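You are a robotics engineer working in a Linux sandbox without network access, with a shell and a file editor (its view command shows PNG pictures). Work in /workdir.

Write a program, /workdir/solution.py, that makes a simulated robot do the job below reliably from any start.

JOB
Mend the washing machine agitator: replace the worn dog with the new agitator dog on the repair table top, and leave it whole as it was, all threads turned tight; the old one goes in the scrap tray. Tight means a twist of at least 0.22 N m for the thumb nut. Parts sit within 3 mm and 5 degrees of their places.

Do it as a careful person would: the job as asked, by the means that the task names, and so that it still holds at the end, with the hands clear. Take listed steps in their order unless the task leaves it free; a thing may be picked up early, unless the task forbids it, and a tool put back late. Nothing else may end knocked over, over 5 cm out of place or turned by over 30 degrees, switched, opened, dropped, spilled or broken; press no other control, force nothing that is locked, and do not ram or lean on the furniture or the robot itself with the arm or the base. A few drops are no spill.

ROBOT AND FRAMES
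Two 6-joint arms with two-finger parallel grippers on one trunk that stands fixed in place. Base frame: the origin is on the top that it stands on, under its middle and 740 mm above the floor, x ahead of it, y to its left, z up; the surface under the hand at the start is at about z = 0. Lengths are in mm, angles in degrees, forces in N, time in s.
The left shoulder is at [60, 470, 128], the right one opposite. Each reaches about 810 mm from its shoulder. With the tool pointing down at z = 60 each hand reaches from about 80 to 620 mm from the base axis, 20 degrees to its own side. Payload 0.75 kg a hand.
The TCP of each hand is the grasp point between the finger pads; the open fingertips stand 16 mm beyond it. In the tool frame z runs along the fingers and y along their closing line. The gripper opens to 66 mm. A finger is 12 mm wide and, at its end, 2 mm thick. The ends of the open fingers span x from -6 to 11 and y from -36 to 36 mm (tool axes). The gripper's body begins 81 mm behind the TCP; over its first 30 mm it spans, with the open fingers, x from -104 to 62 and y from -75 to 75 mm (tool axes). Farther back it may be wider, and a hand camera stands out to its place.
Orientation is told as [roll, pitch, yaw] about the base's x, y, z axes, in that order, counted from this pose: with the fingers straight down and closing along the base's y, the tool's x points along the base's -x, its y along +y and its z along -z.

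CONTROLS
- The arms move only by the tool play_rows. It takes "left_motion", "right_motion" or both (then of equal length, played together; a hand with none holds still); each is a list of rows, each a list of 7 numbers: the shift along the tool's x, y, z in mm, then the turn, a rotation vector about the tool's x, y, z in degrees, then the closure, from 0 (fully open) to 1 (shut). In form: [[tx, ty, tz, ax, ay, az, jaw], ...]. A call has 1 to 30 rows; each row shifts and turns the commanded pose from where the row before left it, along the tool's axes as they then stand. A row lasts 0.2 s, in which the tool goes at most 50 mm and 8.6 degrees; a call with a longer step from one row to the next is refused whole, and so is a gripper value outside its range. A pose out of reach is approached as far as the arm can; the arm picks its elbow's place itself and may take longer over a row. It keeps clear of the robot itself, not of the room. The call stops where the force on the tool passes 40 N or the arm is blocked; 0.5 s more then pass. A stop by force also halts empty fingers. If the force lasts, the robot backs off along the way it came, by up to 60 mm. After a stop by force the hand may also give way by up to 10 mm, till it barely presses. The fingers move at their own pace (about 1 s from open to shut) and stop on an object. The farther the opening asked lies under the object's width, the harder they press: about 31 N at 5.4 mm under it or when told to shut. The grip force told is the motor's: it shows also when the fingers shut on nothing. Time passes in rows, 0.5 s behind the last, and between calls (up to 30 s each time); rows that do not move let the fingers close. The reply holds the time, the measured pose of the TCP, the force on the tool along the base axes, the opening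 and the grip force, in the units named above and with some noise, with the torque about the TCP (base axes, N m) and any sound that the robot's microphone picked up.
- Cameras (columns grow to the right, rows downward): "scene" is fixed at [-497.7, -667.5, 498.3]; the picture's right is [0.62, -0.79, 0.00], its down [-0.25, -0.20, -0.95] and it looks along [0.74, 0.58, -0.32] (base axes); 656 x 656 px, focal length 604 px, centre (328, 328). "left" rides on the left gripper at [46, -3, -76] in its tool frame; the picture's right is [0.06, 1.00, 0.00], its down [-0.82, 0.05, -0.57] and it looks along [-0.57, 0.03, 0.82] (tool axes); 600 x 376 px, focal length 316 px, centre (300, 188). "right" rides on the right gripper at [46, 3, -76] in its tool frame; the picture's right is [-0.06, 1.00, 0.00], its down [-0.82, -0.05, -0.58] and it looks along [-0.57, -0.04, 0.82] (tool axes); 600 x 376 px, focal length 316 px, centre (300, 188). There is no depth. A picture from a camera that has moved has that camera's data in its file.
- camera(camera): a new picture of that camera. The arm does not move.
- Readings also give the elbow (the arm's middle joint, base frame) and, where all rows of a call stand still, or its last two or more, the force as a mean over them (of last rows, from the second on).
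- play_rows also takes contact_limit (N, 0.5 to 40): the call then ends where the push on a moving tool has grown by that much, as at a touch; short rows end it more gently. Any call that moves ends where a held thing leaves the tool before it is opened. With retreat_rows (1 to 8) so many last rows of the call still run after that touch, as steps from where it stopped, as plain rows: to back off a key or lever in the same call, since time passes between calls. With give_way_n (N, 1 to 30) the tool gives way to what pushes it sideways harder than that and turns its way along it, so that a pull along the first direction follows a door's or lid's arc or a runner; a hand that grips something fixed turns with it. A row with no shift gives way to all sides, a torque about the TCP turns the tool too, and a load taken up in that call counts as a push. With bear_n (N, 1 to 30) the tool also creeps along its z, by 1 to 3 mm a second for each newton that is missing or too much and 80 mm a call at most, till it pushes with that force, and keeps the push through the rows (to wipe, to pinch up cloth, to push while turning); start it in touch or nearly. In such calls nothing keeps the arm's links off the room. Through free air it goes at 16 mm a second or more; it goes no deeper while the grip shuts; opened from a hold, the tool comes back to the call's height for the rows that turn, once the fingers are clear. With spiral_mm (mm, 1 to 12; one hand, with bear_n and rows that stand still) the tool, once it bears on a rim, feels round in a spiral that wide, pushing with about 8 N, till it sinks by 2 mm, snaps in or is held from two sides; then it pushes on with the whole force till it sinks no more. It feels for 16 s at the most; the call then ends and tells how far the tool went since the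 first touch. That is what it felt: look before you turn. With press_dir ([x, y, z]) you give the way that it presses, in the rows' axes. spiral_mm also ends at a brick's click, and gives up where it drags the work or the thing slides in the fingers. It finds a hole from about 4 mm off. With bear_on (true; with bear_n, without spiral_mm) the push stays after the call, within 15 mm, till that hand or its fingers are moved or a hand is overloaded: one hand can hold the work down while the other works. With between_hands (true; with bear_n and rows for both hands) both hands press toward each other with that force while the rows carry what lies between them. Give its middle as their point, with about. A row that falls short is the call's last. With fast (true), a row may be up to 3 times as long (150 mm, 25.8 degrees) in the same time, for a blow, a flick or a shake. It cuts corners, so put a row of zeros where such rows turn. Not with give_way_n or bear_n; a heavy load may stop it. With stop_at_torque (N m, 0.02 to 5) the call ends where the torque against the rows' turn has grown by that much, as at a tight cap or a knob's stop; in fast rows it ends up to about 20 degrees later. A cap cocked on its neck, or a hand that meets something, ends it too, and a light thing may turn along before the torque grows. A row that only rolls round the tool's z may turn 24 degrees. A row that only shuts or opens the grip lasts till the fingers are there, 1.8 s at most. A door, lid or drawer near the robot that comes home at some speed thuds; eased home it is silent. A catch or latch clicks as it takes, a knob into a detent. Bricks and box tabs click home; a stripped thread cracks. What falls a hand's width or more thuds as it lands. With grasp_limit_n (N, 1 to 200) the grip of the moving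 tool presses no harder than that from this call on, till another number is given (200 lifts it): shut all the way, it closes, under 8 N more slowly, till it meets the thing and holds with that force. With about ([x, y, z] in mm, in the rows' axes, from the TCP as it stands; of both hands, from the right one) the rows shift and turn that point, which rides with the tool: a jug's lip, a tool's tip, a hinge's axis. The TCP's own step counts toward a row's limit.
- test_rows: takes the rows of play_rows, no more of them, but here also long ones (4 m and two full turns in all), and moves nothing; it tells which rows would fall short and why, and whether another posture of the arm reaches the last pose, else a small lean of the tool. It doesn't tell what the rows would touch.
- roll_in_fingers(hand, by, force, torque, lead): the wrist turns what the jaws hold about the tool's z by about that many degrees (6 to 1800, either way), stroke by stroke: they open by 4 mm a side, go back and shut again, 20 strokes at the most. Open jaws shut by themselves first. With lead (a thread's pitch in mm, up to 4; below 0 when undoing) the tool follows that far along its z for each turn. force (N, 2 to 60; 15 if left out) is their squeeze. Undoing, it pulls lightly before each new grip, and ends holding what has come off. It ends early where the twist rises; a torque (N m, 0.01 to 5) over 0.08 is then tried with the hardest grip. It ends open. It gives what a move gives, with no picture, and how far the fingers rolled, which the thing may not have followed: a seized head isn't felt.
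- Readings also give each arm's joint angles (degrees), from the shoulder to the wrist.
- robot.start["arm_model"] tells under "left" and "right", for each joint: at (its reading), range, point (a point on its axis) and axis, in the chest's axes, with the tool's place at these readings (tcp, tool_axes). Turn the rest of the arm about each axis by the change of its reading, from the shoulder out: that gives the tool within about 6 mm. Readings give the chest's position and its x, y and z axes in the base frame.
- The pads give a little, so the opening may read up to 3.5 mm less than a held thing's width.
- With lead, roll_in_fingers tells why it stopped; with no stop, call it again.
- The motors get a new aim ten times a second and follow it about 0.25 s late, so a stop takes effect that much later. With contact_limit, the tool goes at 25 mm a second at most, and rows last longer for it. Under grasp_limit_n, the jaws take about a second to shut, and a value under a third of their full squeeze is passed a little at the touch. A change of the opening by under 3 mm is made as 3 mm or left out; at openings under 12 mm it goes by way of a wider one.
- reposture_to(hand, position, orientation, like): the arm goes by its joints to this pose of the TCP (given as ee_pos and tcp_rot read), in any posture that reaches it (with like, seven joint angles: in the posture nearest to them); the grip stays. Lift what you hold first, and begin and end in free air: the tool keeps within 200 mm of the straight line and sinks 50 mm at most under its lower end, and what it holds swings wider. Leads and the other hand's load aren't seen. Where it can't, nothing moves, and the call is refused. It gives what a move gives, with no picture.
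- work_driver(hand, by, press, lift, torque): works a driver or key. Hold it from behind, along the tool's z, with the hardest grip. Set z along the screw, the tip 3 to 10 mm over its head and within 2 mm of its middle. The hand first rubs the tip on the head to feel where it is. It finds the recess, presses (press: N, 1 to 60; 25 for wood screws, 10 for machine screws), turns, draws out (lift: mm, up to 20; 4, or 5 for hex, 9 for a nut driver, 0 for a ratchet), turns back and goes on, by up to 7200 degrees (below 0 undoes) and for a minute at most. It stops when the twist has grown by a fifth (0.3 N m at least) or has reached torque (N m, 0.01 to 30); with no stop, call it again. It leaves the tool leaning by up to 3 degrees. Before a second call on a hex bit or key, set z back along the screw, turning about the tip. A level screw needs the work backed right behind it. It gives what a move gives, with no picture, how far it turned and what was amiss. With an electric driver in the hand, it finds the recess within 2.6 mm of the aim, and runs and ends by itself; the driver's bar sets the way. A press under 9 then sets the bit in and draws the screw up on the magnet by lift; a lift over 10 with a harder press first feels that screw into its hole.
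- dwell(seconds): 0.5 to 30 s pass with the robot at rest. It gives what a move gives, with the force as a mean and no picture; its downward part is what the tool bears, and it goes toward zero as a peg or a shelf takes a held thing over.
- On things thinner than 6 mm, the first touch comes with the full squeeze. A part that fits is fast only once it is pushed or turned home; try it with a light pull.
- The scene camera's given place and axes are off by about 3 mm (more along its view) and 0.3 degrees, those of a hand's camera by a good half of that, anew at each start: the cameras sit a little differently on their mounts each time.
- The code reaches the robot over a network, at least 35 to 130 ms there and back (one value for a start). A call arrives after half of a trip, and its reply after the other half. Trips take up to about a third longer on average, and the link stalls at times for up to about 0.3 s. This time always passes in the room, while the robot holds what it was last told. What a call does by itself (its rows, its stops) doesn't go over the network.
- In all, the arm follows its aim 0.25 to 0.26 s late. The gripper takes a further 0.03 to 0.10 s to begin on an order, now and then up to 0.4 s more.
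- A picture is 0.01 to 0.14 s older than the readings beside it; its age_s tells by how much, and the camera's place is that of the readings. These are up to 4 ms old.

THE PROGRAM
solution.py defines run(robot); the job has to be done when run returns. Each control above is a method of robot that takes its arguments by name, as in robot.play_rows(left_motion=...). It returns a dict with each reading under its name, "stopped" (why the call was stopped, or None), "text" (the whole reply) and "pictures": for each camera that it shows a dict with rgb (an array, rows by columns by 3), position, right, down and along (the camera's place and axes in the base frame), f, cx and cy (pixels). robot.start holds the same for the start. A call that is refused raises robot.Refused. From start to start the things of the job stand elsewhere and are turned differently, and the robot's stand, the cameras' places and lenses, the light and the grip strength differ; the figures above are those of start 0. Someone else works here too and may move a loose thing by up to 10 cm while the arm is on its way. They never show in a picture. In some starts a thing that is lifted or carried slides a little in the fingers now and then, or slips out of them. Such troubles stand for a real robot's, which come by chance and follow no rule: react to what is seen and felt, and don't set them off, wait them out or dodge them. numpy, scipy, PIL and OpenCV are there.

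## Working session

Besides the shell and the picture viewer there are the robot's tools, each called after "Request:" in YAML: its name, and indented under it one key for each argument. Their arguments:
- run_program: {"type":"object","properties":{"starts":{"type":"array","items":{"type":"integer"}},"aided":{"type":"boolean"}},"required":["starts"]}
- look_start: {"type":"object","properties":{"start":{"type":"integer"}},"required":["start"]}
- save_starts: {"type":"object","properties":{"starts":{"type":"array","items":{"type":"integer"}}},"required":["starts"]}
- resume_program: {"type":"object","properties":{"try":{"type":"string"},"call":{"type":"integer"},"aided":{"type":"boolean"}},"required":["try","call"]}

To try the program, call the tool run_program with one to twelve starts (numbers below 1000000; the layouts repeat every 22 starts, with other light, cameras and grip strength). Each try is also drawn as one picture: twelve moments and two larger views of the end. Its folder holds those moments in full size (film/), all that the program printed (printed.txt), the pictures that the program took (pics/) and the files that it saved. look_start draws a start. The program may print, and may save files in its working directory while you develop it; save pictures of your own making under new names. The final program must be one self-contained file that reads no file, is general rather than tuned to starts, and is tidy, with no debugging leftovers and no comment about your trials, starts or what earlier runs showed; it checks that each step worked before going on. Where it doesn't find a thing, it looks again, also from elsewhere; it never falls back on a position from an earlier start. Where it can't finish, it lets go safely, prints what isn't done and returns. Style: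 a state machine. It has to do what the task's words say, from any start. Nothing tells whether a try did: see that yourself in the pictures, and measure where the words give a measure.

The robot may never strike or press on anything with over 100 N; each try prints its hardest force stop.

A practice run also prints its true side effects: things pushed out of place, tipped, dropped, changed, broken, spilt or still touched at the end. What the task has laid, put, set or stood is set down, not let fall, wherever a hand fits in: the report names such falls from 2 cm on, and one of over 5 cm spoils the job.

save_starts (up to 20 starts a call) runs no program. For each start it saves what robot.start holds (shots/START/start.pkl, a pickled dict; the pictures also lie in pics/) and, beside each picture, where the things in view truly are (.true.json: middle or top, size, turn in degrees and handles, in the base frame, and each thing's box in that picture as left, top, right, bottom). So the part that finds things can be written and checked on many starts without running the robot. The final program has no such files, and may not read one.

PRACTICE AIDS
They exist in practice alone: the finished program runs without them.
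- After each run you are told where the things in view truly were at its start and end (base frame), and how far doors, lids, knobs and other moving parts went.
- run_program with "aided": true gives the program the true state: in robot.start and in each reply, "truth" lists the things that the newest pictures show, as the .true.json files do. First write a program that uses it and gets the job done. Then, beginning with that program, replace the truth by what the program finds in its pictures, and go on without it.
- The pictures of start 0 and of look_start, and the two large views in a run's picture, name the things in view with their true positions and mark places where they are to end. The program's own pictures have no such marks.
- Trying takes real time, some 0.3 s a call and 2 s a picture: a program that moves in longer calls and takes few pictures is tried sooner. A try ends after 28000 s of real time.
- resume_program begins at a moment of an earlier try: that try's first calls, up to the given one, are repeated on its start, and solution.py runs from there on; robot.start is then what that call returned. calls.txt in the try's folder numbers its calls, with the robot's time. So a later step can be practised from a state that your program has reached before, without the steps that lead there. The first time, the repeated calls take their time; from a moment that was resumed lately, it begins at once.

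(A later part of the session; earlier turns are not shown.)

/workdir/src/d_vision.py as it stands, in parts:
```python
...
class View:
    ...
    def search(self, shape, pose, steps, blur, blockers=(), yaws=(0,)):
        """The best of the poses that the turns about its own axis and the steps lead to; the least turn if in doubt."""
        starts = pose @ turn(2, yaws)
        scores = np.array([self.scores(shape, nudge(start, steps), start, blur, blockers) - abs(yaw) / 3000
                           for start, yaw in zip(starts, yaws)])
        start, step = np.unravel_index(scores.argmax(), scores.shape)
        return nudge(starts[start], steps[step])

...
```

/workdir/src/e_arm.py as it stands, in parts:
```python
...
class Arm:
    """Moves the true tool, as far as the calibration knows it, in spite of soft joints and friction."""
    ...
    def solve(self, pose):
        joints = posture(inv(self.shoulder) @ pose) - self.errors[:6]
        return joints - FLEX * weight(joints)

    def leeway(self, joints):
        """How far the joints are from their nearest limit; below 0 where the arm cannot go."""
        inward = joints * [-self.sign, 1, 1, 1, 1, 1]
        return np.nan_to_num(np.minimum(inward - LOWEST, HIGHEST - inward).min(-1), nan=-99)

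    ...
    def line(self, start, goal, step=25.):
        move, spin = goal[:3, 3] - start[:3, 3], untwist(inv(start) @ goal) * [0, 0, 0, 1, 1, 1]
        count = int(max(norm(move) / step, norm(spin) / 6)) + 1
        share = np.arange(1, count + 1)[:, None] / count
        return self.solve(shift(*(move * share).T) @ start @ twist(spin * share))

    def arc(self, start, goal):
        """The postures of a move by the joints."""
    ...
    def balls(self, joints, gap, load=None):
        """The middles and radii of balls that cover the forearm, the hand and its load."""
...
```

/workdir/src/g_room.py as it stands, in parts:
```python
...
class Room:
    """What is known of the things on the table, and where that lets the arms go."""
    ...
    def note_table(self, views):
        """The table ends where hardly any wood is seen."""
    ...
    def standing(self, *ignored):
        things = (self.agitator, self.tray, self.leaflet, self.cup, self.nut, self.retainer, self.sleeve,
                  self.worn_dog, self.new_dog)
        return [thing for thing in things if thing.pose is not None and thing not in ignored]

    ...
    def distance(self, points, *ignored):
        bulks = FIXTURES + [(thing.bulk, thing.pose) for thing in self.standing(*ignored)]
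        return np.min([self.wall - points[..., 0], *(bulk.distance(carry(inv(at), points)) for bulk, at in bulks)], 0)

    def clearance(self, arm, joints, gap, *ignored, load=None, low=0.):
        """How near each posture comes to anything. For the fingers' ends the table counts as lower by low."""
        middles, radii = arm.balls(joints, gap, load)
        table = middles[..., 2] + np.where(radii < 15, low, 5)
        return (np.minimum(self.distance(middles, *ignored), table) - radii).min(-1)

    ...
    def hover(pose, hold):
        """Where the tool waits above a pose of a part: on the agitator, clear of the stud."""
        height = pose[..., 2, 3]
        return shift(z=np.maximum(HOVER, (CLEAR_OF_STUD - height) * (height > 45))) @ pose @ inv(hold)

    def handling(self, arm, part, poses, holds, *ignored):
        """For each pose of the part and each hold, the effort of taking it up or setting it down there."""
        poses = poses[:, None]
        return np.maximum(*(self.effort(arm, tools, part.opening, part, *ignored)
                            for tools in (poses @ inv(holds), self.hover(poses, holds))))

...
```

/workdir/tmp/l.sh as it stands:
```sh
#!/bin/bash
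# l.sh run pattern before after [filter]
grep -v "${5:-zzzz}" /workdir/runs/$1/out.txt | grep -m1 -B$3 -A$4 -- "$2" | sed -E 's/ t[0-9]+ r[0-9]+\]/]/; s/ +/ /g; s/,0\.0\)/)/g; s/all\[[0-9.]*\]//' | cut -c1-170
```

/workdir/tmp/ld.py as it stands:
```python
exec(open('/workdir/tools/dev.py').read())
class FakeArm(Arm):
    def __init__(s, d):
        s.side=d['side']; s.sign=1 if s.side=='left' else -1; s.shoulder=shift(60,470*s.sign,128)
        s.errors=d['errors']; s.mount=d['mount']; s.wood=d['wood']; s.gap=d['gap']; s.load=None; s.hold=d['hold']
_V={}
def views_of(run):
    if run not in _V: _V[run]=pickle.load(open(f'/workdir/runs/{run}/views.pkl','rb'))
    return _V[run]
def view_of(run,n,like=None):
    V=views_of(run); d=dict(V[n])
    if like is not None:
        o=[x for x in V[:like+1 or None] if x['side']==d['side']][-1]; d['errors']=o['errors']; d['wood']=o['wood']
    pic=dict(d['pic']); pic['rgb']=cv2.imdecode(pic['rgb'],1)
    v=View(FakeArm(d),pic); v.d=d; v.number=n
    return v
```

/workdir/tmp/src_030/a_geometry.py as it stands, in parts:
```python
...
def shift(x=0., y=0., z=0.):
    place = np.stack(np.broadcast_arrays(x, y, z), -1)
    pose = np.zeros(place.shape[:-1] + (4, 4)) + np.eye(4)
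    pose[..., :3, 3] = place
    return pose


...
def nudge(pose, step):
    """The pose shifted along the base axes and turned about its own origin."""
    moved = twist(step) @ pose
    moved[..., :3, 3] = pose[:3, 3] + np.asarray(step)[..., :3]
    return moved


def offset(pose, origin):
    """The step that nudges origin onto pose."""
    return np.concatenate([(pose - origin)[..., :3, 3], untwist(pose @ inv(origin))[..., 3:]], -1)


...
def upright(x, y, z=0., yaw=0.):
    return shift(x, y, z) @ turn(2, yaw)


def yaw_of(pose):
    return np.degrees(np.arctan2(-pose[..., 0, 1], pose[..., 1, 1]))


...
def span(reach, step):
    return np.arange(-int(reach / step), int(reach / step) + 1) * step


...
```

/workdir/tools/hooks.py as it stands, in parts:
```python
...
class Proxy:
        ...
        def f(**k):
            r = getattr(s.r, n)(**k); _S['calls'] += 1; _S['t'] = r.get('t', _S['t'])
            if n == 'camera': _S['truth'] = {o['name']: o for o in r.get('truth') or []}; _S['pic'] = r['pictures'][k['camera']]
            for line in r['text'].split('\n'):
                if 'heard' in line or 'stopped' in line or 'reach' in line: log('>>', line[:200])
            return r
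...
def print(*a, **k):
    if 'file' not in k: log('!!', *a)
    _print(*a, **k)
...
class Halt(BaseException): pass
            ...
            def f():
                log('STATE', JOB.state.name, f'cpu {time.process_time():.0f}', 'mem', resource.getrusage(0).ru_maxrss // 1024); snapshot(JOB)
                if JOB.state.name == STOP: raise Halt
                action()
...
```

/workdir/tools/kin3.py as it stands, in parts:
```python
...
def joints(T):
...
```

```bash
cd /workdir; tmp/l.sh 033_start2 "sleeve has left" 16 16
```

```text
[259] STATE SLEEVE_OFF cpu 28 mem 275
[259] take_off sleeve
[259] approach sleeve 
[260] grip 66.0 -> 65.9 (288.6,-51.1,56.7|60.1,0.1)
[261] fly right (180.0,-263.0,321.0|60.0) -> miss [ 1.18 2.48 -1.39] q [ 60. -20. 92. 2. 106. 2.]
[262] sight agitator (180.0,-263.0,0.3|0.0) 14.0 1.0 -> True (179.9,-264.6,1.0|0.0) T(183,-260,0|-90,0) #54 e0.68 c0.56 
[264] settle (179.9,-264.6,188.0|60.0) 1.5 3.0 -> [ 0.76 0.97 -0.21 -0.09 0.17 -0.07]
[268] lower (179.9,-264.6,160.0|60.0) 7.0 -> 1.2 at (179.0,-264.3,161.2|60.0,0.4) F 2.7
[269] sight agitator (179.9,-264.6,1.0|0.0) 14.0 0.0 -> True (179.5,-263.1,1.2|0.0) T(183,-260,0|-90,0) #55 e0.71 c0.49 
[270] settle (179.5,-263.1,160.2|60.0) 0.7 -> [-0.55 -0.41 -0.59 0.28 -0.03 -0.03]
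[271] grip 0.0 -> 47.4 (179.0,-263.5,159.8|60.0,0.3)
[271] lift right
[273] pull 25.0 -> True F -3.6 (178.9,-264.0,165.1|59.9,0.1)
[276] behold sleeve change [-1.28 -0.83 -0.08 -0.06 0.05 -0. ] hold [-1.41 -0.83 98.45] (181.6,-260.0,222.0|-0.2,0.3) T(184,-257,221|-89,0) #56 e0.86 c0.60 
[276] set_down right (415.0,-225.0,0.0|-0.0)
[278] >> stopped in row 10 (right hand): the held thing left the tool; the commanded pose is now the measured one
[278] !! While trying to take off the sleeve: the sleeve has left the fingers.
[278] recover 
[279] grip 18.1 -> 17.9 (409.8,-223.6,134.8|60.2,0.1)
[279] locate sleeve
[280] fly right (384.9,-218.5,213.8|-20.0) -> miss [ 0.69 0.57 -2.11] q [38. 10. 80. 2. 88. 60.]
[281] sight sleeve (409.4,-224.2,0.0|0.2) 43.0 -> True (409.7,-225.9,-0.2|0.2) T(413,-220,0|-89,0) #57 e0.71 c0.91 
[281] STATE SLEEVE_OFF cpu 28 mem 275
[281] take_off sleeve
[281] STATE DOG_OUT cpu 28 mem 275
[281] scrap_dog 
[282] fly right (172.0,-276.1,257.2|60.0) -> miss [-0.11 0. -0.87] q [ 60. -26. 109. 2. 94. 2.]
[283] grip 66.0 -> 65.6 (171.5,-275.9,256.4|60.2,0.1)
[284] sight agitator (179.5,-263.1,1.2|0.0) 14.0 1.0 -> True (180.2,-264.0,0.9|-0.4) T(183,-260,0|-90,0) #58 e0.71 c0.29 
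[284] sight agitator (180.2,-264.0,0.9|179.6) 6.0 -> True (180.3,-263.9,0.5|179.9) T(183,-260,0|-90,0) #58 e0.70 c0.54 
[284] approach worn dog 
[285] grip 32.0 -> 31.7 (171.9,-276.3,256.5|60.1,0.1)
[286] fly right (153.0,-263.8,247.0|-0.1) -> miss [ 0.51 -0.43 -1.65] q [ 65. -25. 111. 2. 92. 67.]
```

```bash
cd /workdir; cat > tmp/sn.py <<'EOF'
exec(open('/workdir/tmp/ld.py').read())
import time
def load(run, call=None, state=None):
    fs=sorted(glob.glob(f'/workdir/runs/{run}/snap_{call if call is not None else "*"}_{state or "*"}.pkl'),key=lambda f:int(f.split('snap_')[1].split('_')[0]))
    d=pickle.load(open(fs[0],'rb')); R=Room(); T={t.name:t for t in (R.cup,R.nut,R.retainer,R.sleeve,R.worn_dog,R.new_dog,R.agitator,R.tray,R.leaflet)}
    arms=[]
    for v in d['arms']:
        a=Arm.__new__(Arm); vars(a).update(v); a.load=T.get(v['load']); arms.append(a)
    for n,v in d['things'].items():
        for k in ('pose','seat'):
            if k in v: setattr(T[n],k,v[k])
    R.agitator.parts[:]=[T[n] for n in d['parts']]; R.clutter=d['clutter']
    if 'wall' in d: R.wall,R.table=d['wall'],d['table']
    else: R.note_table([view_of(run,n,14+8) for n in range(12)])
    return R,arms,d
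def xy(p): return 'None' if p is None else f"({p[0,3]:.0f},{p[1,3]:.0f},{yaw_of(p):.0f})"
EOF
cat > tmp/h1.py <<'EOF'
exec(open('/workdir/tmp/sn.py').read())
R,arms,d=load('033_start2',693); print(R.wall,[(t.name,xy(t.pose)) for t in R.standing()],xy(d['home']))
goal=d['home']; start=R.agitator.pose; part=R.cup
poses = nudge(start, np.linspace(0, 1, 7)[:, None] * offset(goal, start) * [1, 1, 0, 0, 0, 0])
print(R.distance(poses[:, :3, 3], R.agitator) - R.agitator.radius)
holds = part.holds(np.arange(0, 360, 15), span(40, 10))
for a in arms:
    e=R.handling(a, part, poses @ part.seat, holds, R.agitator); print(a.side,e.min(1),e.max(0).min())
EOF
python3 tmp/h1.py
```

```text
570.0 [('agitator', '(178,-272,-179)'), ('scrap tray', '(125,1,87)'), ('leaflet', '(388,-553,-81)'), ('worn dog', '(125,-1,-153)')] (82,-259,-0)
[10.96  9.62  4.9   1.26 -1.24 -2.55 -2.67]
left [inf inf inf inf inf inf inf] inf
right [0.   0.06 0.54 0.63 0.94 1.12 1.3 ] 1.2972486529650715
```

```bash
cd /workdir; grep -m1 workplace runs/033_start18/out.txt; tmp/l.sh 033_start18 "STATE DOG_OUT" 0 62
```

```text
[53 t132 r272]  workplace  -> right (267.8,-189.2,0.0|-0.0,0.0) sleeve(290.0,-425.0,0.0|-60.0,0.0) retainer(265.0,-600.0,0.0|-60.0,0.0) nut(165.0,-325.0,0.0|-120.0,0.0) cup(440.0,-100.0,0.0|-0.0,0.0)
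[296] STATE DOG_OUT cpu 35 mem 295
[296] scrap_dog 
[298] fly right (248.0,-209.2,256.0|50.0) -> miss [-0.34 -0.04 0.31] q [58. -7. 93. -7. 91. 3.]
[299] grip 66.0 -> 66.1 (247.8,-209.3,256.4|49.9,0.1)
[300] sight agitator (257.7,-197.8,0.0|0.0) 14.0 1.0 -> True (257.5,-198.4,-0.4|32.0) T(262,-202,0|-57,0) #59 e0.76 c0.33 
[300] sight agitator (257.5,-198.4,-0.4|-148.0) 6.0 -> True (257.5,-198.4,-0.6|-147.8) T(262,-202,0|-57,0) #59 e0.77 c0.56 
[300] approach worn dog 
[301] grip 32.0 -> 31.9 (247.2,-209.3,256.6|49.8)
[302] fly right (234.4,-213.0,247.0|32.2) -> miss [0.98 1.16 0.42] q [59. -9. 97. -7. 89. 22.]
[303] sight agitator (257.5,-198.4,-0.6|-147.8) 14.0 1.0 -> True (258.0,-198.3,-0.9|-147.8) T(262,-202,0|-57,0) #60 e0.78 c0.54 
[305] settle (234.8,-212.9,164.1|32.2) 1.5 3.0 -> [-0.1 -0.57 0.51 -0.03 -0.16 0.29]
[310] lower (234.8,-212.9,136.1|32.2) 7.0 -> 1.1 at (234.0,-213.7,137.2|32.1,0.1) F 2.4
[311] sight agitator (258.0,-198.3,-0.9|-147.8) 14.0 0.0 -> True (258.7,-196.9,-0.5|-147.6) T(262,-202,0|-57,0) #61 e0.68 c0.23 
[313] settle (235.6,-211.6,136.5|32.4) 0.7 -> [-0.31 -0.53 -0.13 0.09 -0.15 -0.34]
[314] grip 0.0 -> 24.1 (235.5,-211.5,136.6|32.0,0.4)
[314] !! While trying to put the worn dog in the scrap tray: the worn dog was missed by the fingers.
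[314] recover 
[315] grip 36.1 -> 36.1 (234.9,-211.7,136.7|32.0,0.3)
[316] mounted worn dog
[317] fly right (171.3,-329.2,369.3|60.0,15.0) -> miss [ 2.71 1.69 -0.46] q [ 51. -35. 95. -4. 103. -12.]
[318] sight agitator (258.7,-196.9,-0.5|-147.6) 20.0 -> True (256.4,-201.9,-0.9|-147.5) T(262,-202,0|-57,0) #62 e0.77 c0.49 
[318] gauge worn dog -> 0.0 seat 112.0 T(239,-217,112|-147,0) #62 e0.96 c0.33 
[318] STATE DOG_OUT cpu 37 mem 295
[318] scrap_dog 
[319] fly right (247.2,-213.8,255.1|52.5) -> miss [-0.03 0.7 1. ] q [57. -8. 94. -7. 91. -0.]
[320] grip 66.0 -> 66.1 (246.5,-214.5,256.3|52.5,0.1)
[321] sight agitator (256.4,-201.9,-0.9|-147.5) 14.0 1.0 -> True (257.6,-198.6,-1.1|-147.5) T(262,-202,0|-57,0) #63 e0.77 c0.63 
[321] sight agitator (257.6,-198.6,-1.1|-147.5) 6.0 -> True (257.7,-198.5,-1.2|-147.7) T(262,-202,0|-57,0) #63 e0.77 c0.59 
[321] approach worn dog 
[322] grip 32.0 -> 31.9 (246.3,-214.2,256.5|52.5,0.1)
[323] fly right (234.6,-213.2,247.0|32.3) -> miss [ 0.36 0.06 -0.47] q [59. -9. 97. -7. 89. 22.]
[324] sight agitator (257.7,-198.5,-1.2|-147.7) 14.0 1.0 -> True (257.7,-198.5,-0.6|-147.8) T(262,-202,0|-57,0) #64 e0.75 c0.62 
[326] settle (234.5,-213.1,164.4|32.2) 1.5 3.0 -> [-0.67 -0.19 0.65 0.52 -0.26 0.15]
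[331] lower (234.5,-213.1,136.4|32.2) 7.0 -> 1.0 at (234.4,-213.4,137.4|32.3,0.2) F 2.8
[332] sight agitator (257.7,-198.5,-0.6|-147.8) 14.0 0.0 -> True (258.6,-197.0,0.0|-147.7) T(262,-202,0|-57,0) #65 e0.68 c0.22 
[334] settle (235.4,-211.6,137.0|32.3) 0.7 -> [-0.32 -0.19 -0.03 0.1 0.07 0.05]
[335] grip 0.0 -> 24.1 (235.6,-211.4,136.9|32.3,0.2)
[335] !! While trying to put the worn dog in the scrap tray: the worn dog was missed by the fingers.
[335] recover 
[336] grip 36.1 -> 36.1 (234.9,-211.7,137.2|32.2,0.2)
[337] mounted worn dog
[338] fly right (171.1,-329.2,369.8|60.0,15.0) -> miss [2.2 1.26 0.01] q [ 51. -35. 95. -4. 104. -12.]
[339] sight agitator (258.6,-197.0,0.0|-147.7) 20.0 -> True (256.5,-202.2,-0.6|-147.5) T(262,-202,0|-57,0) #66 e0.75 c0.51 
[339] gauge worn dog -> 0.0 seat 112.0 T(239,-217,112|-147,0) #66 e0.97 c0.26 
[339] STATE DOG_OUT cpu 39 mem 295
[339] scrap_dog 
[340] fly right (247.3,-214.1,255.4|52.5) -> miss [-1.65 0.35 0.72] q [58. -8. 95. -7. 91. 0.]
[341] grip 66.0 -> 66.1 (245.4,-213.2,255.9|52.4,0.4)
[342] sight agitator (256.5,-202.2,-0.6|-147.5) 14.0 1.0 -> True (257.8,-198.4,-1.0|-147.7) T(262,-202,0|-57,0) #67 e0.79 c0.56 
[342] sight agitator (257.8,-198.4,-1.0|-147.7) 6.0 -> True (257.9,-198.4,-1.1|-147.7) T(262,-202,0|-57,0) #67 e0.79 c0.56 
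[342] approach worn dog 
[343] grip 32.0 -> 31.9 (244.7,-214.5,256.2|52.4,0.2)
[344] fly right (234.7,-213.0,247.0|32.3) -> miss [-0.75 1.19 -0.27] q [59. -9. 97. -7. 90. 22.]
[345] sight agitator (257.9,-198.4,-1.1|-147.7) 14.0 1.0 -> True (257.9,-198.7,-0.8|-147.7) T(262,-202,0|-57,0) #68 e0.76 c0.62 
[347] settle (234.8,-213.3,164.2|32.3) 1.5 3.0 -> [-0.11 -0.45 0.1 -0.04 0.06 0.16]
[352] lower (234.8,-213.3,136.2|32.3) 7.0 -> 0.4 at (234.3,-214.5,136.6|32.1,0.1) F 2.9
[353] sight agitator (257.9,-198.7,-0.8|-147.7) 14.0 0.0 -> True (258.6,-196.8,-0.2|-148.3) T(262,-202,0|-57,0) #69 e0.67 c0.21 
[356] settle (235.3,-211.2,136.8|31.7) 0.7 -> [ 0.25 0.04 0.69 0.46 -0.14 0.28]
[357] grip 0.0 -> 23.2 (235.1,-211.1,137.5|32.0,0.3)
[357] !! While trying to put the worn dog in the scrap tray: the worn dog was missed by the fingers.
[357] recover 
[358] grip 35.2 -> 35.3 (235.7,-211.1,138.2|31.8,0.4)
[359] mounted worn dog
```

```bash
cd /workdir; tmp/l.sh 033_start18 "STATE DOG_IN" 0 50; grep " add " runs/033_start18/out.txt | cut -c1-200
```

```text
[439] STATE DOG_IN cpu 45 mem 295
[439] put_on new dog
[440] fly left (260.0,470.0,360.0|-0.0) -> miss [ 0.96 0.62 -0.5 ] q [ 1. -24. 87. -3. 116. 1.]
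[441] fly right (248.6,-208.7,255.6|50.1) -> miss [-0.75 -0.27 2.05] q [58. -7. 93. -7. 91. 3.]
[442] grip 66.0 -> 66.1 (249.3,-208.4,257.5|49.8,0.5)
[443] sight agitator (258.2,-197.2,-0.4|-144.9) 14.0 1.0 -> True (257.4,-198.6,-0.6|-145.4) T(262,-202,0|-57,0) #83 e0.80 c0.55 
[443] sight agitator (257.4,-198.6,-0.6|-145.4) 6.0 -> True (257.4,-198.6,-0.6|-145.4) T(262,-202,0|-57,0) #83 e0.80 c0.56 
[444] fly right (234.9,-214.1,245.0|34.6) -> miss [ 0.28 -0.21 0.21] q [59. -9. 98. -7. 89. 19.]
[445] sight agitator (257.4,-198.6,-0.6|-145.4) 14.0 1.0 -> True (257.9,-198.5,-0.9|-145.5) T(262,-202,0|-57,0) #84 e0.77 c0.59 
[445] approach new dog 
[446] grip 32.0 -> 31.9 (235.9,-213.1,245.1|34.7,0.4)
[448] fly right (19.4,-198.5,59.8|135.7,52.0) -> miss [-2.54 -7. -1.6 ] q [ 69. -10. 157. 73. 45. -137.]
[449] sight new dog (14.3,-193.5,0.1|45.7) 14.0 1.0 -> True (11.3,-188.0,1.5|106.3) T(19,-205,0|105,0) #85 e0.78 c0.51 all[0.56, 0.78, 0.49, 0.62]
[449] !! While trying to set in the new dog: no hand can bring the new dog to its place.
[449] recover 
[450] grip 43.9 -> 44.0 (260.3,470.3,359.6|-0.1,0.1)
[451] grip 43.9 -> 44.0 (17.2,-205.0,58.6|135.9,51.2)
[452] locate agitator
[453] fly right (188.2,-329.7,375.9|60.0,15.0) -> miss [ 1.88 2.95 -0.74] q [ 46. -32. 92. -1. 104. -18.]
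[454] sight agitator (257.9,-198.5,-0.9|-145.5) 67.0 -> True (256.5,-201.5,-1.2|-145.5) T(262,-202,0|-57,0) #86 e0.80 c0.52 
[454] STATE DOG_IN cpu 47 mem 295
[454] put_on new dog
[455] fly right (247.8,-213.7,254.8|54.5) -> miss [-1.67 2.28 -0.79] q [57. -7. 94. -7. 91. -3.]
[456] grip 66.0 -> 66.1 (246.5,-212.3,254.1|55.4,0.4)
[457] sight agitator (256.5,-201.5,-1.2|-145.5) 14.0 1.0 -> True (257.6,-198.5,-1.1|-145.4) T(262,-202,0|-57,0) #87 e0.79 c0.62 
[457] sight agitator (257.6,-198.5,-1.1|-145.4) 6.0 -> True (257.6,-198.5,-1.1|-145.4) T(262,-202,0|-57,0) #87 e0.79 c0.62 
[458] fly right (235.0,-214.0,245.0|34.6) -> miss [ 0.19 0.75 -0.46] q [59. -9. 98. -7. 89. 19.]
[459] sight agitator (257.6,-198.5,-1.1|-145.4) 14.0 1.0 -> True (258.0,-198.3,-1.2|-145.4) T(262,-202,0|-57,0) #88 e0.76 c0.58 
[459] approach new dog 
[459] !! While trying to set in the new dog: no hand can bring the new dog to its place.
[459] recover 
[460] grip 56.0 -> 56.0 (260.2,470.1,360.2|-0.1)
[461] locate agitator
[462] fly right (188.2,-329.4,375.5|60.0,15.0) -> miss [ 2.42 2.27 -0.13] q [ 46. -32. 92. -2. 104. -17.]
[463] sight agitator (258.0,-198.3,-1.2|-145.4) 67.0 -> True (256.4,-201.4,-1.5|-145.5) T(262,-202,0|-57,0) #89 e0.81 c0.50 
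[463] STATE DOG_IN cpu 49 mem 295
[463] put_on new dog
[464] fly right (247.7,-213.6,254.5|54.5) -> miss [-1.01 1.11 0.63] q [57. -7. 94. -7. 91. -2.]
[465] grip 66.0 -> 66.1 (246.4,-212.5,255.1|54.8,0.1)
[466] sight agitator (256.4,-201.4,-1.5|-145.5) 14.0 1.0 -> True (257.4,-198.4,-0.9|-145.5) T(262,-202,0|-57,0) #90 e0.80 c0.59 
[466] sight agitator (257.4,-198.4,-0.9|-145.5) 6.0 -> True (257.3,-198.5,-0.7|-145.4) T(262,-202,0|-57,0) #90 e0.80 c0.60 
[467] fly right (234.8,-214.0,245.0|34.6) -> miss [-0.03 0.08 -0.35] q [59. -9. 98. -7. 89. 19.]
[468] sight agitator (257.3,-198.5,-0.7|-145.4) 14.0 1.0 -> True (258.0,-198.6,-0.9|-145.5) T(262,-202,0|-57,0) #91 e0.77 c0.56 
[468] approach new dog 
[468] !! While trying to set in the new dog: no hand can bring the new dog to its place.
[468] recover 
[469] grip 68.0 -> 65.8 (260.1,470.0,360.1|-0.2)
[470] locate agitator
[471] fly right (188.3,-329.8,375.9|60.0,15.0) -> miss [0.79 1.18 0.12] q [ 46. -33. 92. -2. 104. -17.]
[472] sight agitator (258.0,-198.6,-0.9|-145.5) 67.0 -> True (256.2,-201.5,-1.3|-145.6) T(262,-202,0|-57,0) #92 e0.81 c0.48 
[472] STATE DOG_IN cpu 51 mem 295
[27 t48 r85]  add   -> True right (186.9,-127.0,0.0|-0.0,0.0) T(211,-142,0|-57,0) #9 e0.79 c0.64 all[0.79, 0.42] [ 0.    0.15  0.01  7.16  1.87  0.38 -0.01  0.04 -1.32]
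[27 t48 r86]  add   -> True right (186.9,-128.0,0.0|-0.0,0.0) T(211,-142,0|-57,0) #10 e0.76 c0.46 all[0.76, 0.76] [-0.    0.04  0.06  7.12  2.1   0.7  -0.28 -0.06 -1.29]
[27 t48 r88]  add   -> True left (188.3,-130.7,0.0|-0.0,0.0) T(211,-142,0|-57,0) #3 e0.74 c0.38 all[0.74, 0.4] [ 0.02 -0.46  0.11  3.19  0.78  2.19  0.31  0.02  0.  ]
[27 t48 r89]  add   -> True right (189.4,-130.8,0.0|-0.0,0.0) T(211,-142,0|-57,0) #8 e0.77 c0.47 all[0.77, 0.77] [-0.46 -0.06  0.05  6.98  2.3   0.63  0.13 -0.14 -1.15]
[27 t48 r90]  add   -> True right (187.6,-131.4,0.0|-0.0,0.0) T(211,-142,0|-57,0) #11 e0.78 c0.32 all[0.78, 0.78] [-0.45 -0.17  0.13  7.02  2.37  0.37  0.37 -0.09 -1.11]
[27 t48 r91]  add   -> True right (188.1,-131.5,0.0|-0.0,0.0) T(211,-142,0|-57,0) #7 e0.87 c0.44 all[0.87, 0.87] [-0.44 -0.17  0.11  6.98  2.38  0.44  0.54 -0.15 -1.08]
[27 t48 r92]  add   -> True right (188.1,-131.6,0.0|-0.0,0.0) T(211,-142,0|-57,0) #6 e0.93 c0.29 all[0.93, 0.93] [-0.43 -0.21  0.13  6.96  2.39  0.49  0.57 -0.15 -1.02]
[27 t48 r92]  add   -> True left (189.3,-131.8,0.0|-0.0,0.0) T(211,-142,0|-57,0) #4 e0.72 c0.28 all[0.72, 0.72] [-0.45 -0.3   0.22  3.02  0.55  1.47  0.61  0.51  0.43]
[27 t48 r92]  add   -> False left (189.3,-131.8,0.0|-0.0,0.0) T(211,-142,0|-57,0)  
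[27 t48 r92]  add   -> False left (189.3,-131.8,0.0|-0.0,0.0) T(211,-142,0|-57,0)  
[27 t48 r92]  add   -> False left (189.3,-131.8,0.0|-0.0,0.0) T(211,-142,0|-57,0)  
[27 t48 r92]  add   -> False left (189.3,-131.8,0.0|-0.0,0.0) T(211,-142,0|-57,0)  
[27 t48 r92]  add   -> False left (189.3,-131.8,0.0|-0.0,0.0) T(211,-142,0|-57,0)  
[27 t48 r92]  add   -> False left (189.3,-131.8,0.0|-0.0,0.0) T(211,-142,0|-57,0)  
[27 t48 r92]  add   -> False left (189.3,-131.8,0.0|-0.0,0.0) T(211,-142,0|-57,0)  
[27 t48 r92]  add   -> False left (189.3,-131.8,0.0|-0.0,0.0) T(211,-142,0|-57,0)  
[29 t58 r111]  add   -> True right (191.0,-131.5,0.0|-0.0,0.0) T(211,-142,0|-57,0) #12 e0.79 c0.64 all[0.79, 0.79] [-0.59 -0.3   0.22  6.95  2.29  1.42  0.5   1.18 -1.22]
[31 t64 r123]  add   -> True right (191.4,-131.4,0.0|-0.0,0.0) T(211,-142,0|-57,0) #13 e0.99 c0.83 all[0.99, 0.99] [-0.59 -0.31  0.28  6.95  2.24  1.54  0.57  1.25 -1.49]
[33 t71 r134]  add   -> True right (191.3,-129.9,0.0|-0.0,0.0) T(211,-142,0|-57,0) #14 e0.81 c0.58 all[0.81, 0.81] [-0.6  -0.07  0.16  7.04  2.11  1.27  0.63  0.93 -2.07]
[35 t78 r146]  add   -> True right (189.5,-131.5,0.0|-0.0,0.0) T(211,-142,0|-57,0) #15 e0.79 c0.66 all[0.79, 0.79] [-0.59 -0.21 -0.6   7.11  2.96  1.53  0.55  1.08  2.41]
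[38 t88 r164]  add   -> True left (204.3,-137.6,0.0|-0.0,0.0) T(211,-142,0|-57,0) #16 e0.82 c0.57 all[0.82, 0.42] [-1.02 -0.25  0.36  2.94  0.44 -1.25  1.46 -0.28 -0.61]
[40 t96 r182]  add   -> True left (207.4,-139.0,0.0|-0.0,0.0) T(211,-142,0|-57,0) #17 e0.79 c0.57 all[0.79, 0.79] [-0.94 -0.16  0.33  2.97  0.23 -1.23  1.23  0.94 -0.99]
[42 t102 r194]  add   -> True left (207.2,-138.9,0.0|-0.0,0.0) T(211,-142,0|-57,0) #18 e0.73 c0.59 all[0.73, 0.73] [-0.99 -0.23  0.53  2.99  0.08 -1.23  1.54  0.93 -1.59]
[44 t106 r201]  add   -> True left (207.8,-139.2,0.0|-0.0,0.0) T(211,-142,0|-57,0) #19 e0.75 c0.61 all[0.75, 0.75] [-0.91 -0.07  0.25  2.98  0.27 -1.19  1.56  0.92 -1.24]
[107 t202 r447]  add   -> True right (267.2,-189.7,0.0|-0.0,0.0) T(270,-191,0|-57,0) #31 e0.79 c0.74 all[0.79, 0.79] [-3.64 -0.2  -0.66  7.07  3.03  1.51  0.4   1.16  2.38]
[109 t209 r462]  add   -> True right (266.3,-189.7,0.0|-0.0,0.0) T(270,-191,0|-57,0) #32 e0.84 c0.69 all[0.65, 0.84] [-3.53 -0.3  -0.59  7.04  3.03  1.61  0.43  1.28  2.37]
[112 t220 r478]  add   -> True right (266.0,-189.4,0.0|-0.0,0.0) T(270,-191,0|-57,0) #33 e0.82 c0.54 all[0.82, 0.82] [-3.43 -0.31 -0.6   7.    3.06  1.65  0.32  1.32  2.31]
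[114 t224 r485]  add   -> True right (265.8,-189.3,0.0|-0.0,0.0) T(270,-191,0|-57,0) #34 e0.85 c0.57 all[0.85, 0.85] [-3.36 -0.3  -0.61  6.97  3.09  1.66  0.23  1.37  2.22]
[116 t229 r491]  add   -> True right (265.6,-189.3,0.0|-0.0,0.0) T(270,-191,0|-57,0) #35 e0.87 c0.58 all[0.87, 0.87] [-3.33 -0.3  -0.62  6.96  3.12  1.64  0.19  1.41  2.15]
[118 t233 r498]  add   -> True right (265.5,-189.4,0.0|-0.0,0.0) T(270,-191,0|-57,0) #36 e0.86 c0.55 all[0.86, 0.86] [-3.3  -0.32 -0.61  6.95  3.12  1.65  0.23  1.38  2.12]
```

```bash
cd /workdir; grep -l "left the tool\|left the fingers" runs/*/out.txt; for r in $(grep -l "left the tool\|left the fingers" runs/*/out.txt | cut -d/ -f2); do echo == $r; tmp/l.sh $r "left the" 4 7; done
```

```text
runs/030_start12/out.txt
runs/033_start1/out.txt
runs/033_start2/out.txt
== 030_start12
[95] pull 25.0 -> True F -5.1 (198.9,10.6,241.7|-150.0,15.2)
[98] behold cup change [ 0.37 -0.06 0.02 -0.61 -0.28 0.01] hold [16.61 -0.06 68.24] (197.7,11.1,219.8|0.1,0.5) T(196,9,219|-105,1) #28 e0.92 c0.46 
[98] set_down left (415.0,450.0,0.0|120.0)
[99] >> heard: thud, thud
[99] >> stopped in row 5 (left hand): the held thing left the tool; the commanded pose is now the measured one
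[99] !! While trying to take off the cup: the cup has left the fingers.
[99] recover 
[100] grip 12.0 -> 11.9 (182.7,69.9,341.8|-150.1,0.1)
[100] locate cup
[101] fly left (199.8,148.5,217.2|-100.0,15.0) -> miss [-0.02 -0.74 0.07] q [-61. -9. 103. -10. 74. 41.]
[102] sight cup (182.8,69.0,0.0|0.7) 33.0 -> False (182.8,69.0,0.0|0.7) T(124,246,-6|-140,90) #29 e0.00 c-1.00 
[103] fly left (149.0,131.5,264.6|40.0,15.0) -> miss [-0.08 -0.13 -1.8 ] q [ -67. -5. 90. -15. 90. -107.]
== 033_start1
[68] grip 0.0 -> 28.8 (141.3,232.9,233.3|-120.0,14.9)
[68] lift left
[69] >> heard: pop
[71] pull 25.0 -> True F -3.4 (141.2,232.7,241.1|-119.8,15.0)
[73] >> stopped in row 7 (left hand): the held thing left the tool; the commanded pose is now the measured one
[73] !! While trying to take off the cup: the cup has left the fingers.
[73] recover 
[74] grip 12.0 -> 12.0 (140.9,233.4,294.1|-120.0,15.0)
[74] mounted cup
[75] fly left (161.8,260.7,356.1|-120.0) -> miss [ 0. 0.1 -0.28] q [-65. -19. 85. -1. 113. 55.]
[76] sight agitator (140.1,230.9,0.4|-0.0) 20.0 -> True (138.1,231.1,0.2|0.0) T(142,231,0|-90,0) #26 e0.74 c0.50 
[76] gauge cup -> 3.25 seat 161.0 T(142,231,163|-85,0) #26 e0.76 c0.65 
== 033_start2
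[271] lift right
[273] pull 25.0 -> True F -3.6 (178.9,-264.0,165.1|59.9,0.1)
[276] behold sleeve change [-1.28 -0.83 -0.08 -0.06 0.05 -0. ] hold [-1.41 -0.83 98.45] (181.6,-260.0,222.0|-0.2,0.3) T(184,-257,221|-89,0) #56 e0.86 c0.60 
[276] set_down right (415.0,-225.0,0.0|-0.0)
[278] >> stopped in row 10 (right hand): the held thing left the tool; the commanded pose is now the measured one
[278] !! While trying to take off the sleeve: the sleeve has left the fingers.
[278] recover 
[279] grip 18.1 -> 17.9 (409.8,-223.6,134.8|60.2,0.1)
[279] locate sleeve
[280] fly right (384.9,-218.5,213.8|-20.0) -> miss [ 0.69 0.57 -2.11] q [38. 10. 80. 2. 88. 60.]
[281] sight sleeve (409.4,-224.2,0.0|0.2) 43.0 -> True (409.7,-225.9,-0.2|0.2) T(413,-220,0|-89,0) #57 e0.71 c0.91 
[281] STATE SLEEVE_OFF cpu 28 mem 275
```

```bash
cd /workdir; grep -h "behold" runs/03[03]_*/out.txt runs/029_*/out.txt | sed -E 's/ +/ /g' | awk '{print}' | python3 -c "
import sys,re
for l in sys.stdin:
    m=re.search(r'behold (.*) change \[([^\]]*)\]',l)
    v=[float(x) for x in m[2].split()]
    if abs(v[2])>2.5 or abs(v[0])>3: print(l.strip()[:190])
"
```

```text
[308 t485 r927] behold worn dog change [ 0.87 -0.16 5.18 0.44 2.17 0.52] hold [ 0.24 -0.95 30.53] (265.2,46.3,28.4|-120.3,2.2) T(266,49,27|-120,5) #62 e0.71 c0.47 all[0.71]
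[323 t497 r927] behold worn dog change [ 0.07 -0.03 2.99 -0.01 2.09 -0.14] hold [-0.84 1.04 28.35] (221.0,-2.3,32.0|-179.9,2.3) T(216,-2,34|-180,3) #63 e0.82 c0.59 all[0.82]
[75 t162 r301] behold cup change [-4.83 0.36 8.82 -0.24 0.46 -0.01] hold [-34.35 0.31 71.81] (489.5,528.8,25.7|-59.5,0.7) T(484,540,20|-154,1) #26 e0.99 c0.76 all[0.99]
[340 t530 r1145] behold new dog change [-0.42 -0.12 2.54 -0.19 1.75 -0.23] hold [ 3.29 -0.12 26.13] (174.3,-128.6,33.5|33.9,1.6) T(176,-129,35|34,0) #69 e0.97 c0.15 all[0.97]
```

```bash
cd /workdir; tmp/l.sh 033_start15 "no clear way" 6 26; echo; tmp/l.sh 033_start1 "stops the open" 8 14
```

```text
[290] settle (231.0,-133.1,160.4|30.0) 0.7 -> [ 0.33 -0.09 -0.36 0.28 -0.07 -0.16]
[291] grip 0.0 -> 47.0 (231.0,-134.0,160.2|29.8,0.2)
[291] lift right
[294] pull 25.0 -> True F -5.5 (230.9,-134.0,166.5|29.8,0.2)
[297] behold sleeve change [ 0.4 0.61 0. 0.25 -0.31 0. ] hold [-0.02 0.61 98.83] (229.7,-133.8,220.6|-0.1,0.3) T(233,-133,219|-115,0) #56 e0.84 c0.59 
[297] set_down right (490.0,-175.0,0.0|-0.0)
[297] !! While trying to take off the sleeve: there is no clear way for the right arm.
[297] recover 
[298] set_down right (215.0,75.0,0.0|-60.0)
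[298] !! While trying to take off the sleeve: there is no clear way for the right arm.
[298] recover 
[299] set_down right (290.0,50.0,0.0|-120.0)
[299] !! While trying to take off the sleeve: there is no clear way for the right arm.
[299] recover 
[299] set_down right (415.0,-200.0,0.0|120.0)
[302] fly right (415.1,-198.8,133.8|150.0,0.4) -> miss [-1.41 1.43 2.64] q [ 37. 19. 82. 1. 79. -115.]
[303] behold sleeve change [-0.31 0.07 -0.02 -0.05 -0.15 -0. ] hold [-0.33 0.68 98.8 ] (413.5,-198.3,37.7|120.4,0.1) T(417,-199,35|6,0) #57 e0.80 c0.57 
[311] lower (415.1,-198.9,83.8|150.0,0.5) 3.0 -> 16.7 at (416.0,-198.7,100.5|150.1,1.0) F 12.7
[311] release right
[313] grip 66.0 -> 65.9 (415.9,-198.6,100.6|150.1,1.0)
[315] sight sleeve (417.0,-199.0,1.7|120.1) 14.0 1.0 -> True (417.0,-197.9,2.3|120.1) T(419,-200,0|5,0) #58 e0.83 c0.66 
[315] locate agitator
[316] fly right (202.7,-282.7,373.8|80.0,15.0) -> miss [ 1.37 0.79 -0.02] q [ 44. -24. 86. 10. 106. -35.]
[317] sight agitator (231.0,-133.1,1.4|-0.0) 67.0 -> True (230.5,-133.3,1.3|-24.5) T(234,-133,0|-115,0) #59 e0.64 c0.28 
[317] STATE SLEEVE_OFF cpu 33 mem 288
[317] take_off sleeve
[317] STATE DOG_OUT cpu 33 mem 288
[317] scrap_dog 
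[318] fly right (223.1,-146.3,257.3|60.5) -> miss [-0.9 -0.37 0.35] q [63. 1. 83. 1. 96. -0.]
[319] grip 66.0 -> 65.9 (222.2,-146.6,257.8|60.7,0.1)
[320] sight agitator (230.5,-133.3,1.3|-24.5) 14.0 1.0 -> True (231.2,-133.1,1.0|-24.8) T(234,-133,0|-115,0) #60 e0.66 c0.34 
[320] sight agitator (231.2,-133.1,1.0|155.2) 6.0 -> True (231.2,-133.0,0.9|155.5) T(234,-133,0|-115,0) #60 e0.70 c0.54 
[320] approach worn dog 

[503] fly left (199.4,225.4,245.0|-59.7) -> miss [0.58 0.54 0.27] q [-61. -14. 103. -0. 91. -2.]
[504] sight agitator (199.4,225.4,-0.2|-179.6) 14.0 1.0 -> True (200.7,225.6,0.6|-179.6) T(204,224,0|-89,0) #91 e0.65 c0.49 
[504] approach retainer 
[505] grip 54.0 -> 54.0 (200.1,225.9,245.4|-59.5,0.1)
[507] fly left (415.1,548.9,62.4|-0.0) -> miss [-6.72 -1.51 1.33] q [ 12. 8. 114. -1. 57. 12.]
[508] sight retainer (415.1,548.9,3.4|60.0) 14.0 1.0 -> True (415.3,548.7,3.3|60.0) T(418,544,0|-30,0) #92 e0.85 c0.81 
[511] settle (415.3,548.7,55.3|-0.0) 1.5 3.0 -> [-0.49 0.47 0.62 -0.18 -0.5 0.41]
[516] lower (415.3,548.7,27.3|-0.0) 7.0 -> 6.3 at (415.3,547.5,33.6|-0.1,0.6) F 8.9
[516] !! While trying to put on the retainer: the retainer stops the open fingers.
[516] recover 
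[517] grip 66.0 -> 66.0 (416.0,550.0,33.7|0.1,0.9)
[518] locate retainer
[519] fly left (397.8,546.7,143.1|20.0) -> miss [-2.44 -0.9 -1.04] q [ 12. -0. 108. -1. 72. -8.]
[520] sight retainer (415.3,548.7,3.3|60.0) 34.5 -> True (417.6,543.9,2.7|60.0) T(421,541,0|-29,0) #93 e0.83 c0.81 
[520] STATE RETAINER_ON cpu 42 mem 296
[520] put_on retainer
[522] fly left (200.7,225.6,245.0|-59.7) -> miss [ 0.44 -1.87 1.78] q [-61. -14. 102. -1. 91. -2.]
[523] sight agitator (200.7,225.6,0.6|-179.6) 14.0 1.0 -> True (200.5,226.0,0.7|-179.6) T(204,224,0|-89,0) #94 e0.66 c0.54 
[523] approach retainer 
[524] grip 54.0 -> 54.0 (201.3,223.8,246.8|-59.7)
[527] fly left (417.6,543.9,61.7|-0.0) -> miss [-2.66 -0.39 1.85] q [ 11. 9. 113. -0. 58. 10.]
[528] sight retainer (417.6,543.9,2.7|60.0) 14.0 1.0 -> True (417.9,545.9,3.2|60.0) T(421,541,0|-29,0) #95 e0.89 c0.81 
[529] settle (417.9,545.9,55.2|-0.0) 1.5 3.0 -> [-0.7 -0.86 0.78 0.13 0.01 0.03]
```

```bash
cd /workdir; tmp/l.sh 033_start4 "is not where" 14 30; echo;  tmp/l.sh 033_start0 "is not where" 3 14; echo;  tmp/l.sh 033_start14 "is not where" 3 14
```

```text
[351] settle (215.4,8.1,22.9|-93.1,15.0) 0.7 -> [ 0.13 -0.33 -0.52 -0.19 -0.08 0.14]
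[352] grip 0.0 -> 14.8 (215.7,7.4,22.6|-92.9,15.3)
[352] lift left
[354] pull 25.0 -> True F -3.7 (215.3,6.9,28.6|-92.8,15.5)
[357] behold worn dog change [-1.27 0.58 1.96 -0.19 -1.65 0.03] hold [ 3.87 0.58 26.88] (216.3,3.1,29.8|177.4,2.3) T(214,2,34|176,1) #67 e0.68 c0.72 
[358] fly left (147.5,132.0,121.2|-152.0,13.3) -> miss [ 0.65 -1.26 -0.32] q [-67. 0. 111. -18. 66. 90.]
[359] sight scrap tray (145.6,130.4,0.2|58.0) 14.0 1.0 -> True (144.8,130.3,-1.4|57.8) T(146,127,0|-123,0) #68 e0.81 c0.35 
[359] set_down left (144.8,130.3,2.6|117.8)
[360] fly left (146.8,131.9,64.6|-152.2,13.3) -> miss [1.25 0.38 0.24] q [-67. 5. 117. -19. 56. 93.]
[361] behold worn dog change [ 0.18 -0.13 0.2 -0.12 2.82 0.81] hold [ 4.05 0.46 27.08] (146.2,130.9,37.6|117.2,2.9) T(147,128,42|116,2) #69 e0.70 c0.18 
[371] lower (148.0,132.2,14.7|-151.5,16.2) 3.0 -> 12.2 at (147.8,131.4,26.9|-151.4,16.4) F 12.7
[371] release left
[373] grip 32.0 -> 32.0 (147.4,131.0,27.1|-151.6,16.6)
[375] sight worn dog (144.6,129.3,-0.2|117.9) 14.0 1.0 -> False (144.6,129.3,-0.2|117.9) T(146,127,4|117,0) #70 e0.54 c-0.33 all[0.54, 0.46]
[375] !! While trying to put the worn dog in the scrap tray: the worn dog is not where it was.
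[375] recover 
[376] grip 44.0 -> 43.9 (147.8,130.3,61.1|-151.1,16.5)
[378] grip 44.0 -> 44.2 (263.0,-466.8,360.7|0.4,0.4)
[378] locate worn dog
[379] fly left (160.5,136.4,144.1|20.0,15.0) -> miss [-0.45 -0.67 0.33] q [-64. 0. 107. -19. 73. -80.]
[380] sight worn dog (144.6,129.3,-0.2|117.9) 18.0 -> True (145.7,128.1,0.1|119.6) T(146,127,4|117,0) #71 e0.90 c0.15 all[0.9, 0.49]
[380] STATE DOG_OUT cpu 33 mem 321
[380] scrap_dog 
[380] STATE DOG_IN cpu 33 mem 321
[380] put_on new dog
[381] fly left (260.0,470.0,360.0|-0.0) -> miss [-0.65 1.03 -0.3 ] q [ 1. -25. 88. -4. 115. 1.]
[382] fly right (185.2,-234.3,256.2|61.9) -> miss [0.27 1.25 0.59] q [ 61. -17. 103. 4. 96. 0.]
[383] grip 66.0 -> 66.0 (185.7,-232.8,256.7|62.4,0.2)
[384] sight agitator (192.3,-221.1,0.2|141.9) 14.0 1.0 -> True (191.6,-221.4,-0.3|145.6) T(188,-221,0|-128,0) #72 e0.75 c0.56 
[384] sight agitator (191.6,-221.4,-0.3|145.6) 6.0 -> True (191.7,-221.3,-0.5|145.6) T(188,-221,0|-128,0) #72 e0.76 c0.57 
[385] fly right (169.1,-205.9,245.0|-34.4) -> miss [ 0.63 -0.78 -0.34] q [ 66. -14. 102. 3. 94. 103.]
[386] sight agitator (191.7,-221.3,-0.5|145.6) 14.0 1.0 -> True (191.6,-221.1,0.1|145.5) T(188,-221,0|-128,0) #73 e0.74 c0.68 
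[386] approach new dog 
[387] grip 32.0 -> 32.0 (169.9,-206.7,244.8|-34.6,0.1)
[389] fly right (283.4,-449.1,58.9|-96.2) -> miss [-3.61 1.71 2.76] q [ 4. -16. 141. 4. 57. 103.]
[390] sight new dog (283.4,-449.1,-1.1|83.8) 14.0 1.0 -> True (284.2,-450.3,-0.3|83.4) T(276,-449,0|84,0) #74 e0.77 c0.82 all[0.77, 0.48, 0.6, 0.49]
[392] settle (284.2,-450.3,52.7|-96.6) 1.5 3.0 -> [-0.73 0.06 0.63 -0.01 -0.37 -0.21]
[397] lower (284.2,-450.3,24.7|-96.6) 7.0 -> 2.1 at (282.0,-450.3,26.8|-96.7) F 2.7
[398] sight new dog (284.2,-450.3,-0.3|83.4) 14.0 0.0 -> True (284.4,-451.2,-1.7|83.3) T(276,-449,0|84,0) #75 e0.79 c0.83 
[401] settle (284.4,-451.2,23.3|-96.7) 0.7 -> [-0.55 0.07 0.87 -0.22 -0.48 -0.33]
[402] grip 0.0 -> 17.2 (284.0,-451.0,24.1|-97.1,0.6)
[402] lift right
[405] pull 25.0 -> True F -2.9 (278.8,-450.8,32.2|-96.9,0.2)
[408] behold new dog change [-0.23 0.89 -0.6 0.06 0.44 -0.85] hold [-0.3 0.89 25.18] (280.0,-451.8,32.4|83.5,0.3) T(271,-449,33|83,0) #76 e0.72 c0.54 
[408] insert right new dog 2.7

[586] grip 48.0 -> 47.9 (231.5,-252.2,244.9|47.9,0.2)
[589] fly right (162.9,-599.2,58.2|0.1) -> miss [-2.45 0.46 2.05] q [-53. -29. 151. 1. 58. -50.]
[590] sight nut (162.9,-599.2,3.2|120.1) 14.0 1.0 -> False (162.9,-599.2,3.2|120.1) T(201,-629,0|-53,0) #100 e0.19 c-0.22 
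[590] !! While trying to screw the nut tight: the nut is not where it was.
[590] recover 
[591] grip 43.9 -> 44.1 (263.7,469.7,361.1|0.1,0.1)
[592] grip 59.9 -> 59.9 (160.8,-599.1,60.2|-0.0,0.4)
[593] locate nut
[594] fly right (163.8,-580.1,154.8|-100.0) -> miss [ 2.25 -1.12 -0.15] q [-47. -39. 138. 1. 82. 55.]
[595] sight nut (162.9,-599.2,3.2|120.1) 20.5 -> False (162.9,-599.2,3.2|120.1) T(201,-629,0|-53,0) #101 e0.31 c0.15 
[597] fly right (209.7,-650.2,151.7|100.0) -> miss [ 1.15 -1.18 -0.03] q [ -51. -22. 127. 1. 76. -149.]
[598] sight nut (204.0,-632.0,0.0|120.1) 20.5 -> True (205.7,-630.3,1.1|120.1) T(201,-629,0|-53,0) #102 e0.67 c0.93 
[598] STATE NUT_ON cpu 62 mem 286
[598] screw_on 
[600] fly right (229.8,-252.8,245.0|47.5) -> miss [ 0.79 -0.48 -2.6 ] q [ 51. -16. 104. 1. 93. 6.]
[601] sight agitator (229.8,-252.8,-0.2|167.5) 14.0 1.0 -> True (229.7,-252.6,-0.4|167.5) T(226,-253,0|-104,0) #103 e0.95 c0.55 
[601] approach nut 
[602] grip 48.0 -> 47.9 (230.1,-252.9,242.6|47.2,0.5)

[692] grip 54.0 -> 53.8 (201.9,216.1,246.6|-59.9,0.3)
[694] fly left (391.1,148.9,105.0|59.8) -> miss [0.52 3.3 0.16] q [ -44. 22. 83. -1. 74. -103.]
[695] sight cup (391.1,148.9,-1.0|119.8) 14.0 1.0 -> False (391.1,148.9,-1.0|119.8) T(364,57,0|-4,0) #110 e0.00 c-0.61 
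[695] !! While trying to press on the cup: the cup is not where it was.
[695] recover 
[696] grip 65.8 -> 65.8 (391.3,152.1,105.3|60.3,0.1)
[697] grip 43.9 -> 44.0 (260.2,-470.0,359.0|-0.1,0.4)
[697] locate cup
[698] fly left (378.7,159.6,169.1|-40.0) -> miss [-1.44 -0.32 -0.39] q [-44. 17. 78. -2. 84. -3.]
[699] sight cup (391.1,148.9,-1.0|119.8) 33.0 -> False (391.1,148.9,-1.0|119.8) T(364,57,0|-4,0) #111 e0.17 c-0.05 
[700] fly left (260.0,470.0,360.0|-0.0) -> miss [-1.82 2.62 -0.78] q [ 1. -25. 88. -1. 116. 2.]
[702] fly right (330.6,34.1,161.6|20.0,15.0) -> miss [ 2.02 -1.32 -1.33] q [ 65. 39. 44. -10. 86. 47.]
[703] sight cup (370.5,52.5,0.0|119.8) 33.0 -> True (365.0,57.8,-1.8|119.8) T(364,57,0|-4,0) #112 e0.93 c0.75 
[703] STATE CUP_ON cpu 42 mem 289
[703] press_on 
[705] fly right (260.0,-470.0,360.0|-0.0) -> miss [ 0.26 0.86 -1.3 ] q [ 0. -25. 89. 1. 116. 3.]
[706] fly left (201.9,217.7,245.0|-60.2) -> miss [-0.36 -0.31 0.62] q [-61. -13. 101. -2. 92. 1.]
[707] sight agitator (201.9,217.7,-0.4|145.0) 14.0 1.0 -> True (202.0,217.8,-0.4|145.0) T(200,215,0|-127,0) #113 e0.90 c0.65 
```

```bash
cd /workdir; cat > tmp/h2.py <<'EOF'
exec(open('/workdir/tmp/sn.py').read())
R,arms,d=load('033_start15',None,'SLEEVE_OFF'); print(R.wall,[(t.name,xy(t.pose)) for t in R.standing()])
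v=view_of('033_start15',56); a=arms[1]; a.joints=v.joints; a.hold=v.d['hold']; a.load=R.sleeve; a.gap=47; R.agitator.parts.remove(R.sleeve)
print(a.joints, a.leeway(a.joints), R.clearance(a,a.joints[None],47,load=a.load))
for place in (upright(490,-175),upright(215,75,0,-60),upright(290,50,0,-120)):
    g=R.hover(place,a.hold); q=a.solve(g); print(q,a.leeway(q),R.clearance(a,q[None],47,load=a.load))
    m,r=a.balls(q,47,a.load); print((R.distance(m)-r).round())
    path=a.arc(a.pose,g); print(R.clearance(a,path,47,load=a.load).round())
    up=shift(z=340-g[2,3])@g; print(a.solve(up), a.leeway(a.line(up,g)).round())
    print(R.clearance(a,a.line(up,g),47,load=a.load).round())
EOF
python3 tmp/h2.py
```

```text
630.0 [('agitator', '(231,-133,-0)'), ('scrap tray', '(164,230,68)'), ('leaflet', '(392,-485,-95)'), ('cup', '(415,-23,-120)'), ('nut', '(139,-299,60)'), ('retainer', '(189,-599,-120)'), ('new dog', '(240,-401,47)')]
[ 61.98   7.51  62.97   1.67 110.13  30.15] 12.870687072592517 [10.23]
[33.55 35.58 55.63  1.44 89.02  1.59] 32.41618957343553 [34.98]
[110. 110. 112. 109.  94.  83.  69.  55.  39.  80. 125.  51.  39.  73.  70.  83. 127.  78.  96.  75.  70.  92.  71.  91.  96.  78.  96.  81.  76. 102.  61.  67.  96.
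 166. 110.  61.  57.]
[ -4. -18. -30.  -9.  -4.  20.  39.  24.  30.  47.  35.]
[33.55   nan   nan   nan   nan   nan] [-99. -99. -99. -99.   5.  16.  23.  29.  32.]
[nan nan nan nan 39. 39. 39. 37. 35.]
[ 73.26  53.69  22.25   1.46 104.27 101.3 ] 0.24993446314704926 [25.29]
[116. 125. 135. 151. 122. 114. 103.  96.  95. 133. 177. 164. 106. 122. 137. 156.  82.  47.  88.  95.  49.  25.  68.  81.  44.  90. 118. 123.  92.  82. 104. 113.  87.
  48.  34.  60. 114.]
[ -2. -17. -19.   0.   9.  28.  49.  45.  25.]
[73.26   nan   nan   nan   nan   nan] [-99. -99. -99. -99. -99. -99. -99. -99.   0.]
[nan nan nan nan nan nan nan nan 25.]
[ 65.25  56.36  17.01   1.45 106.83 153.29] -4.988685887666051 [17.66]
[ 92.  94. 100. 111. 119. 112. 104. 100. 110. 118. 131. 165.  52.  87. 122. 143.  83.  26.  37.  41.  68. 116.  98.  87.  59.  71.  74.  50.  75. 120. 125. 117.  98.
  23.  18.  42.  98.]
[  5.  -2.  -8. -16. -24. -16.  -5.   0.  -8.   1.  12.  25.  38.  41.  37.  35.  30.  18.]
[65.25   nan   nan   nan   nan   nan] [-99. -99. -99. -99. -99. -99. -99. -99.  -5.]
[nan nan nan nan nan nan nan nan 18.]
```

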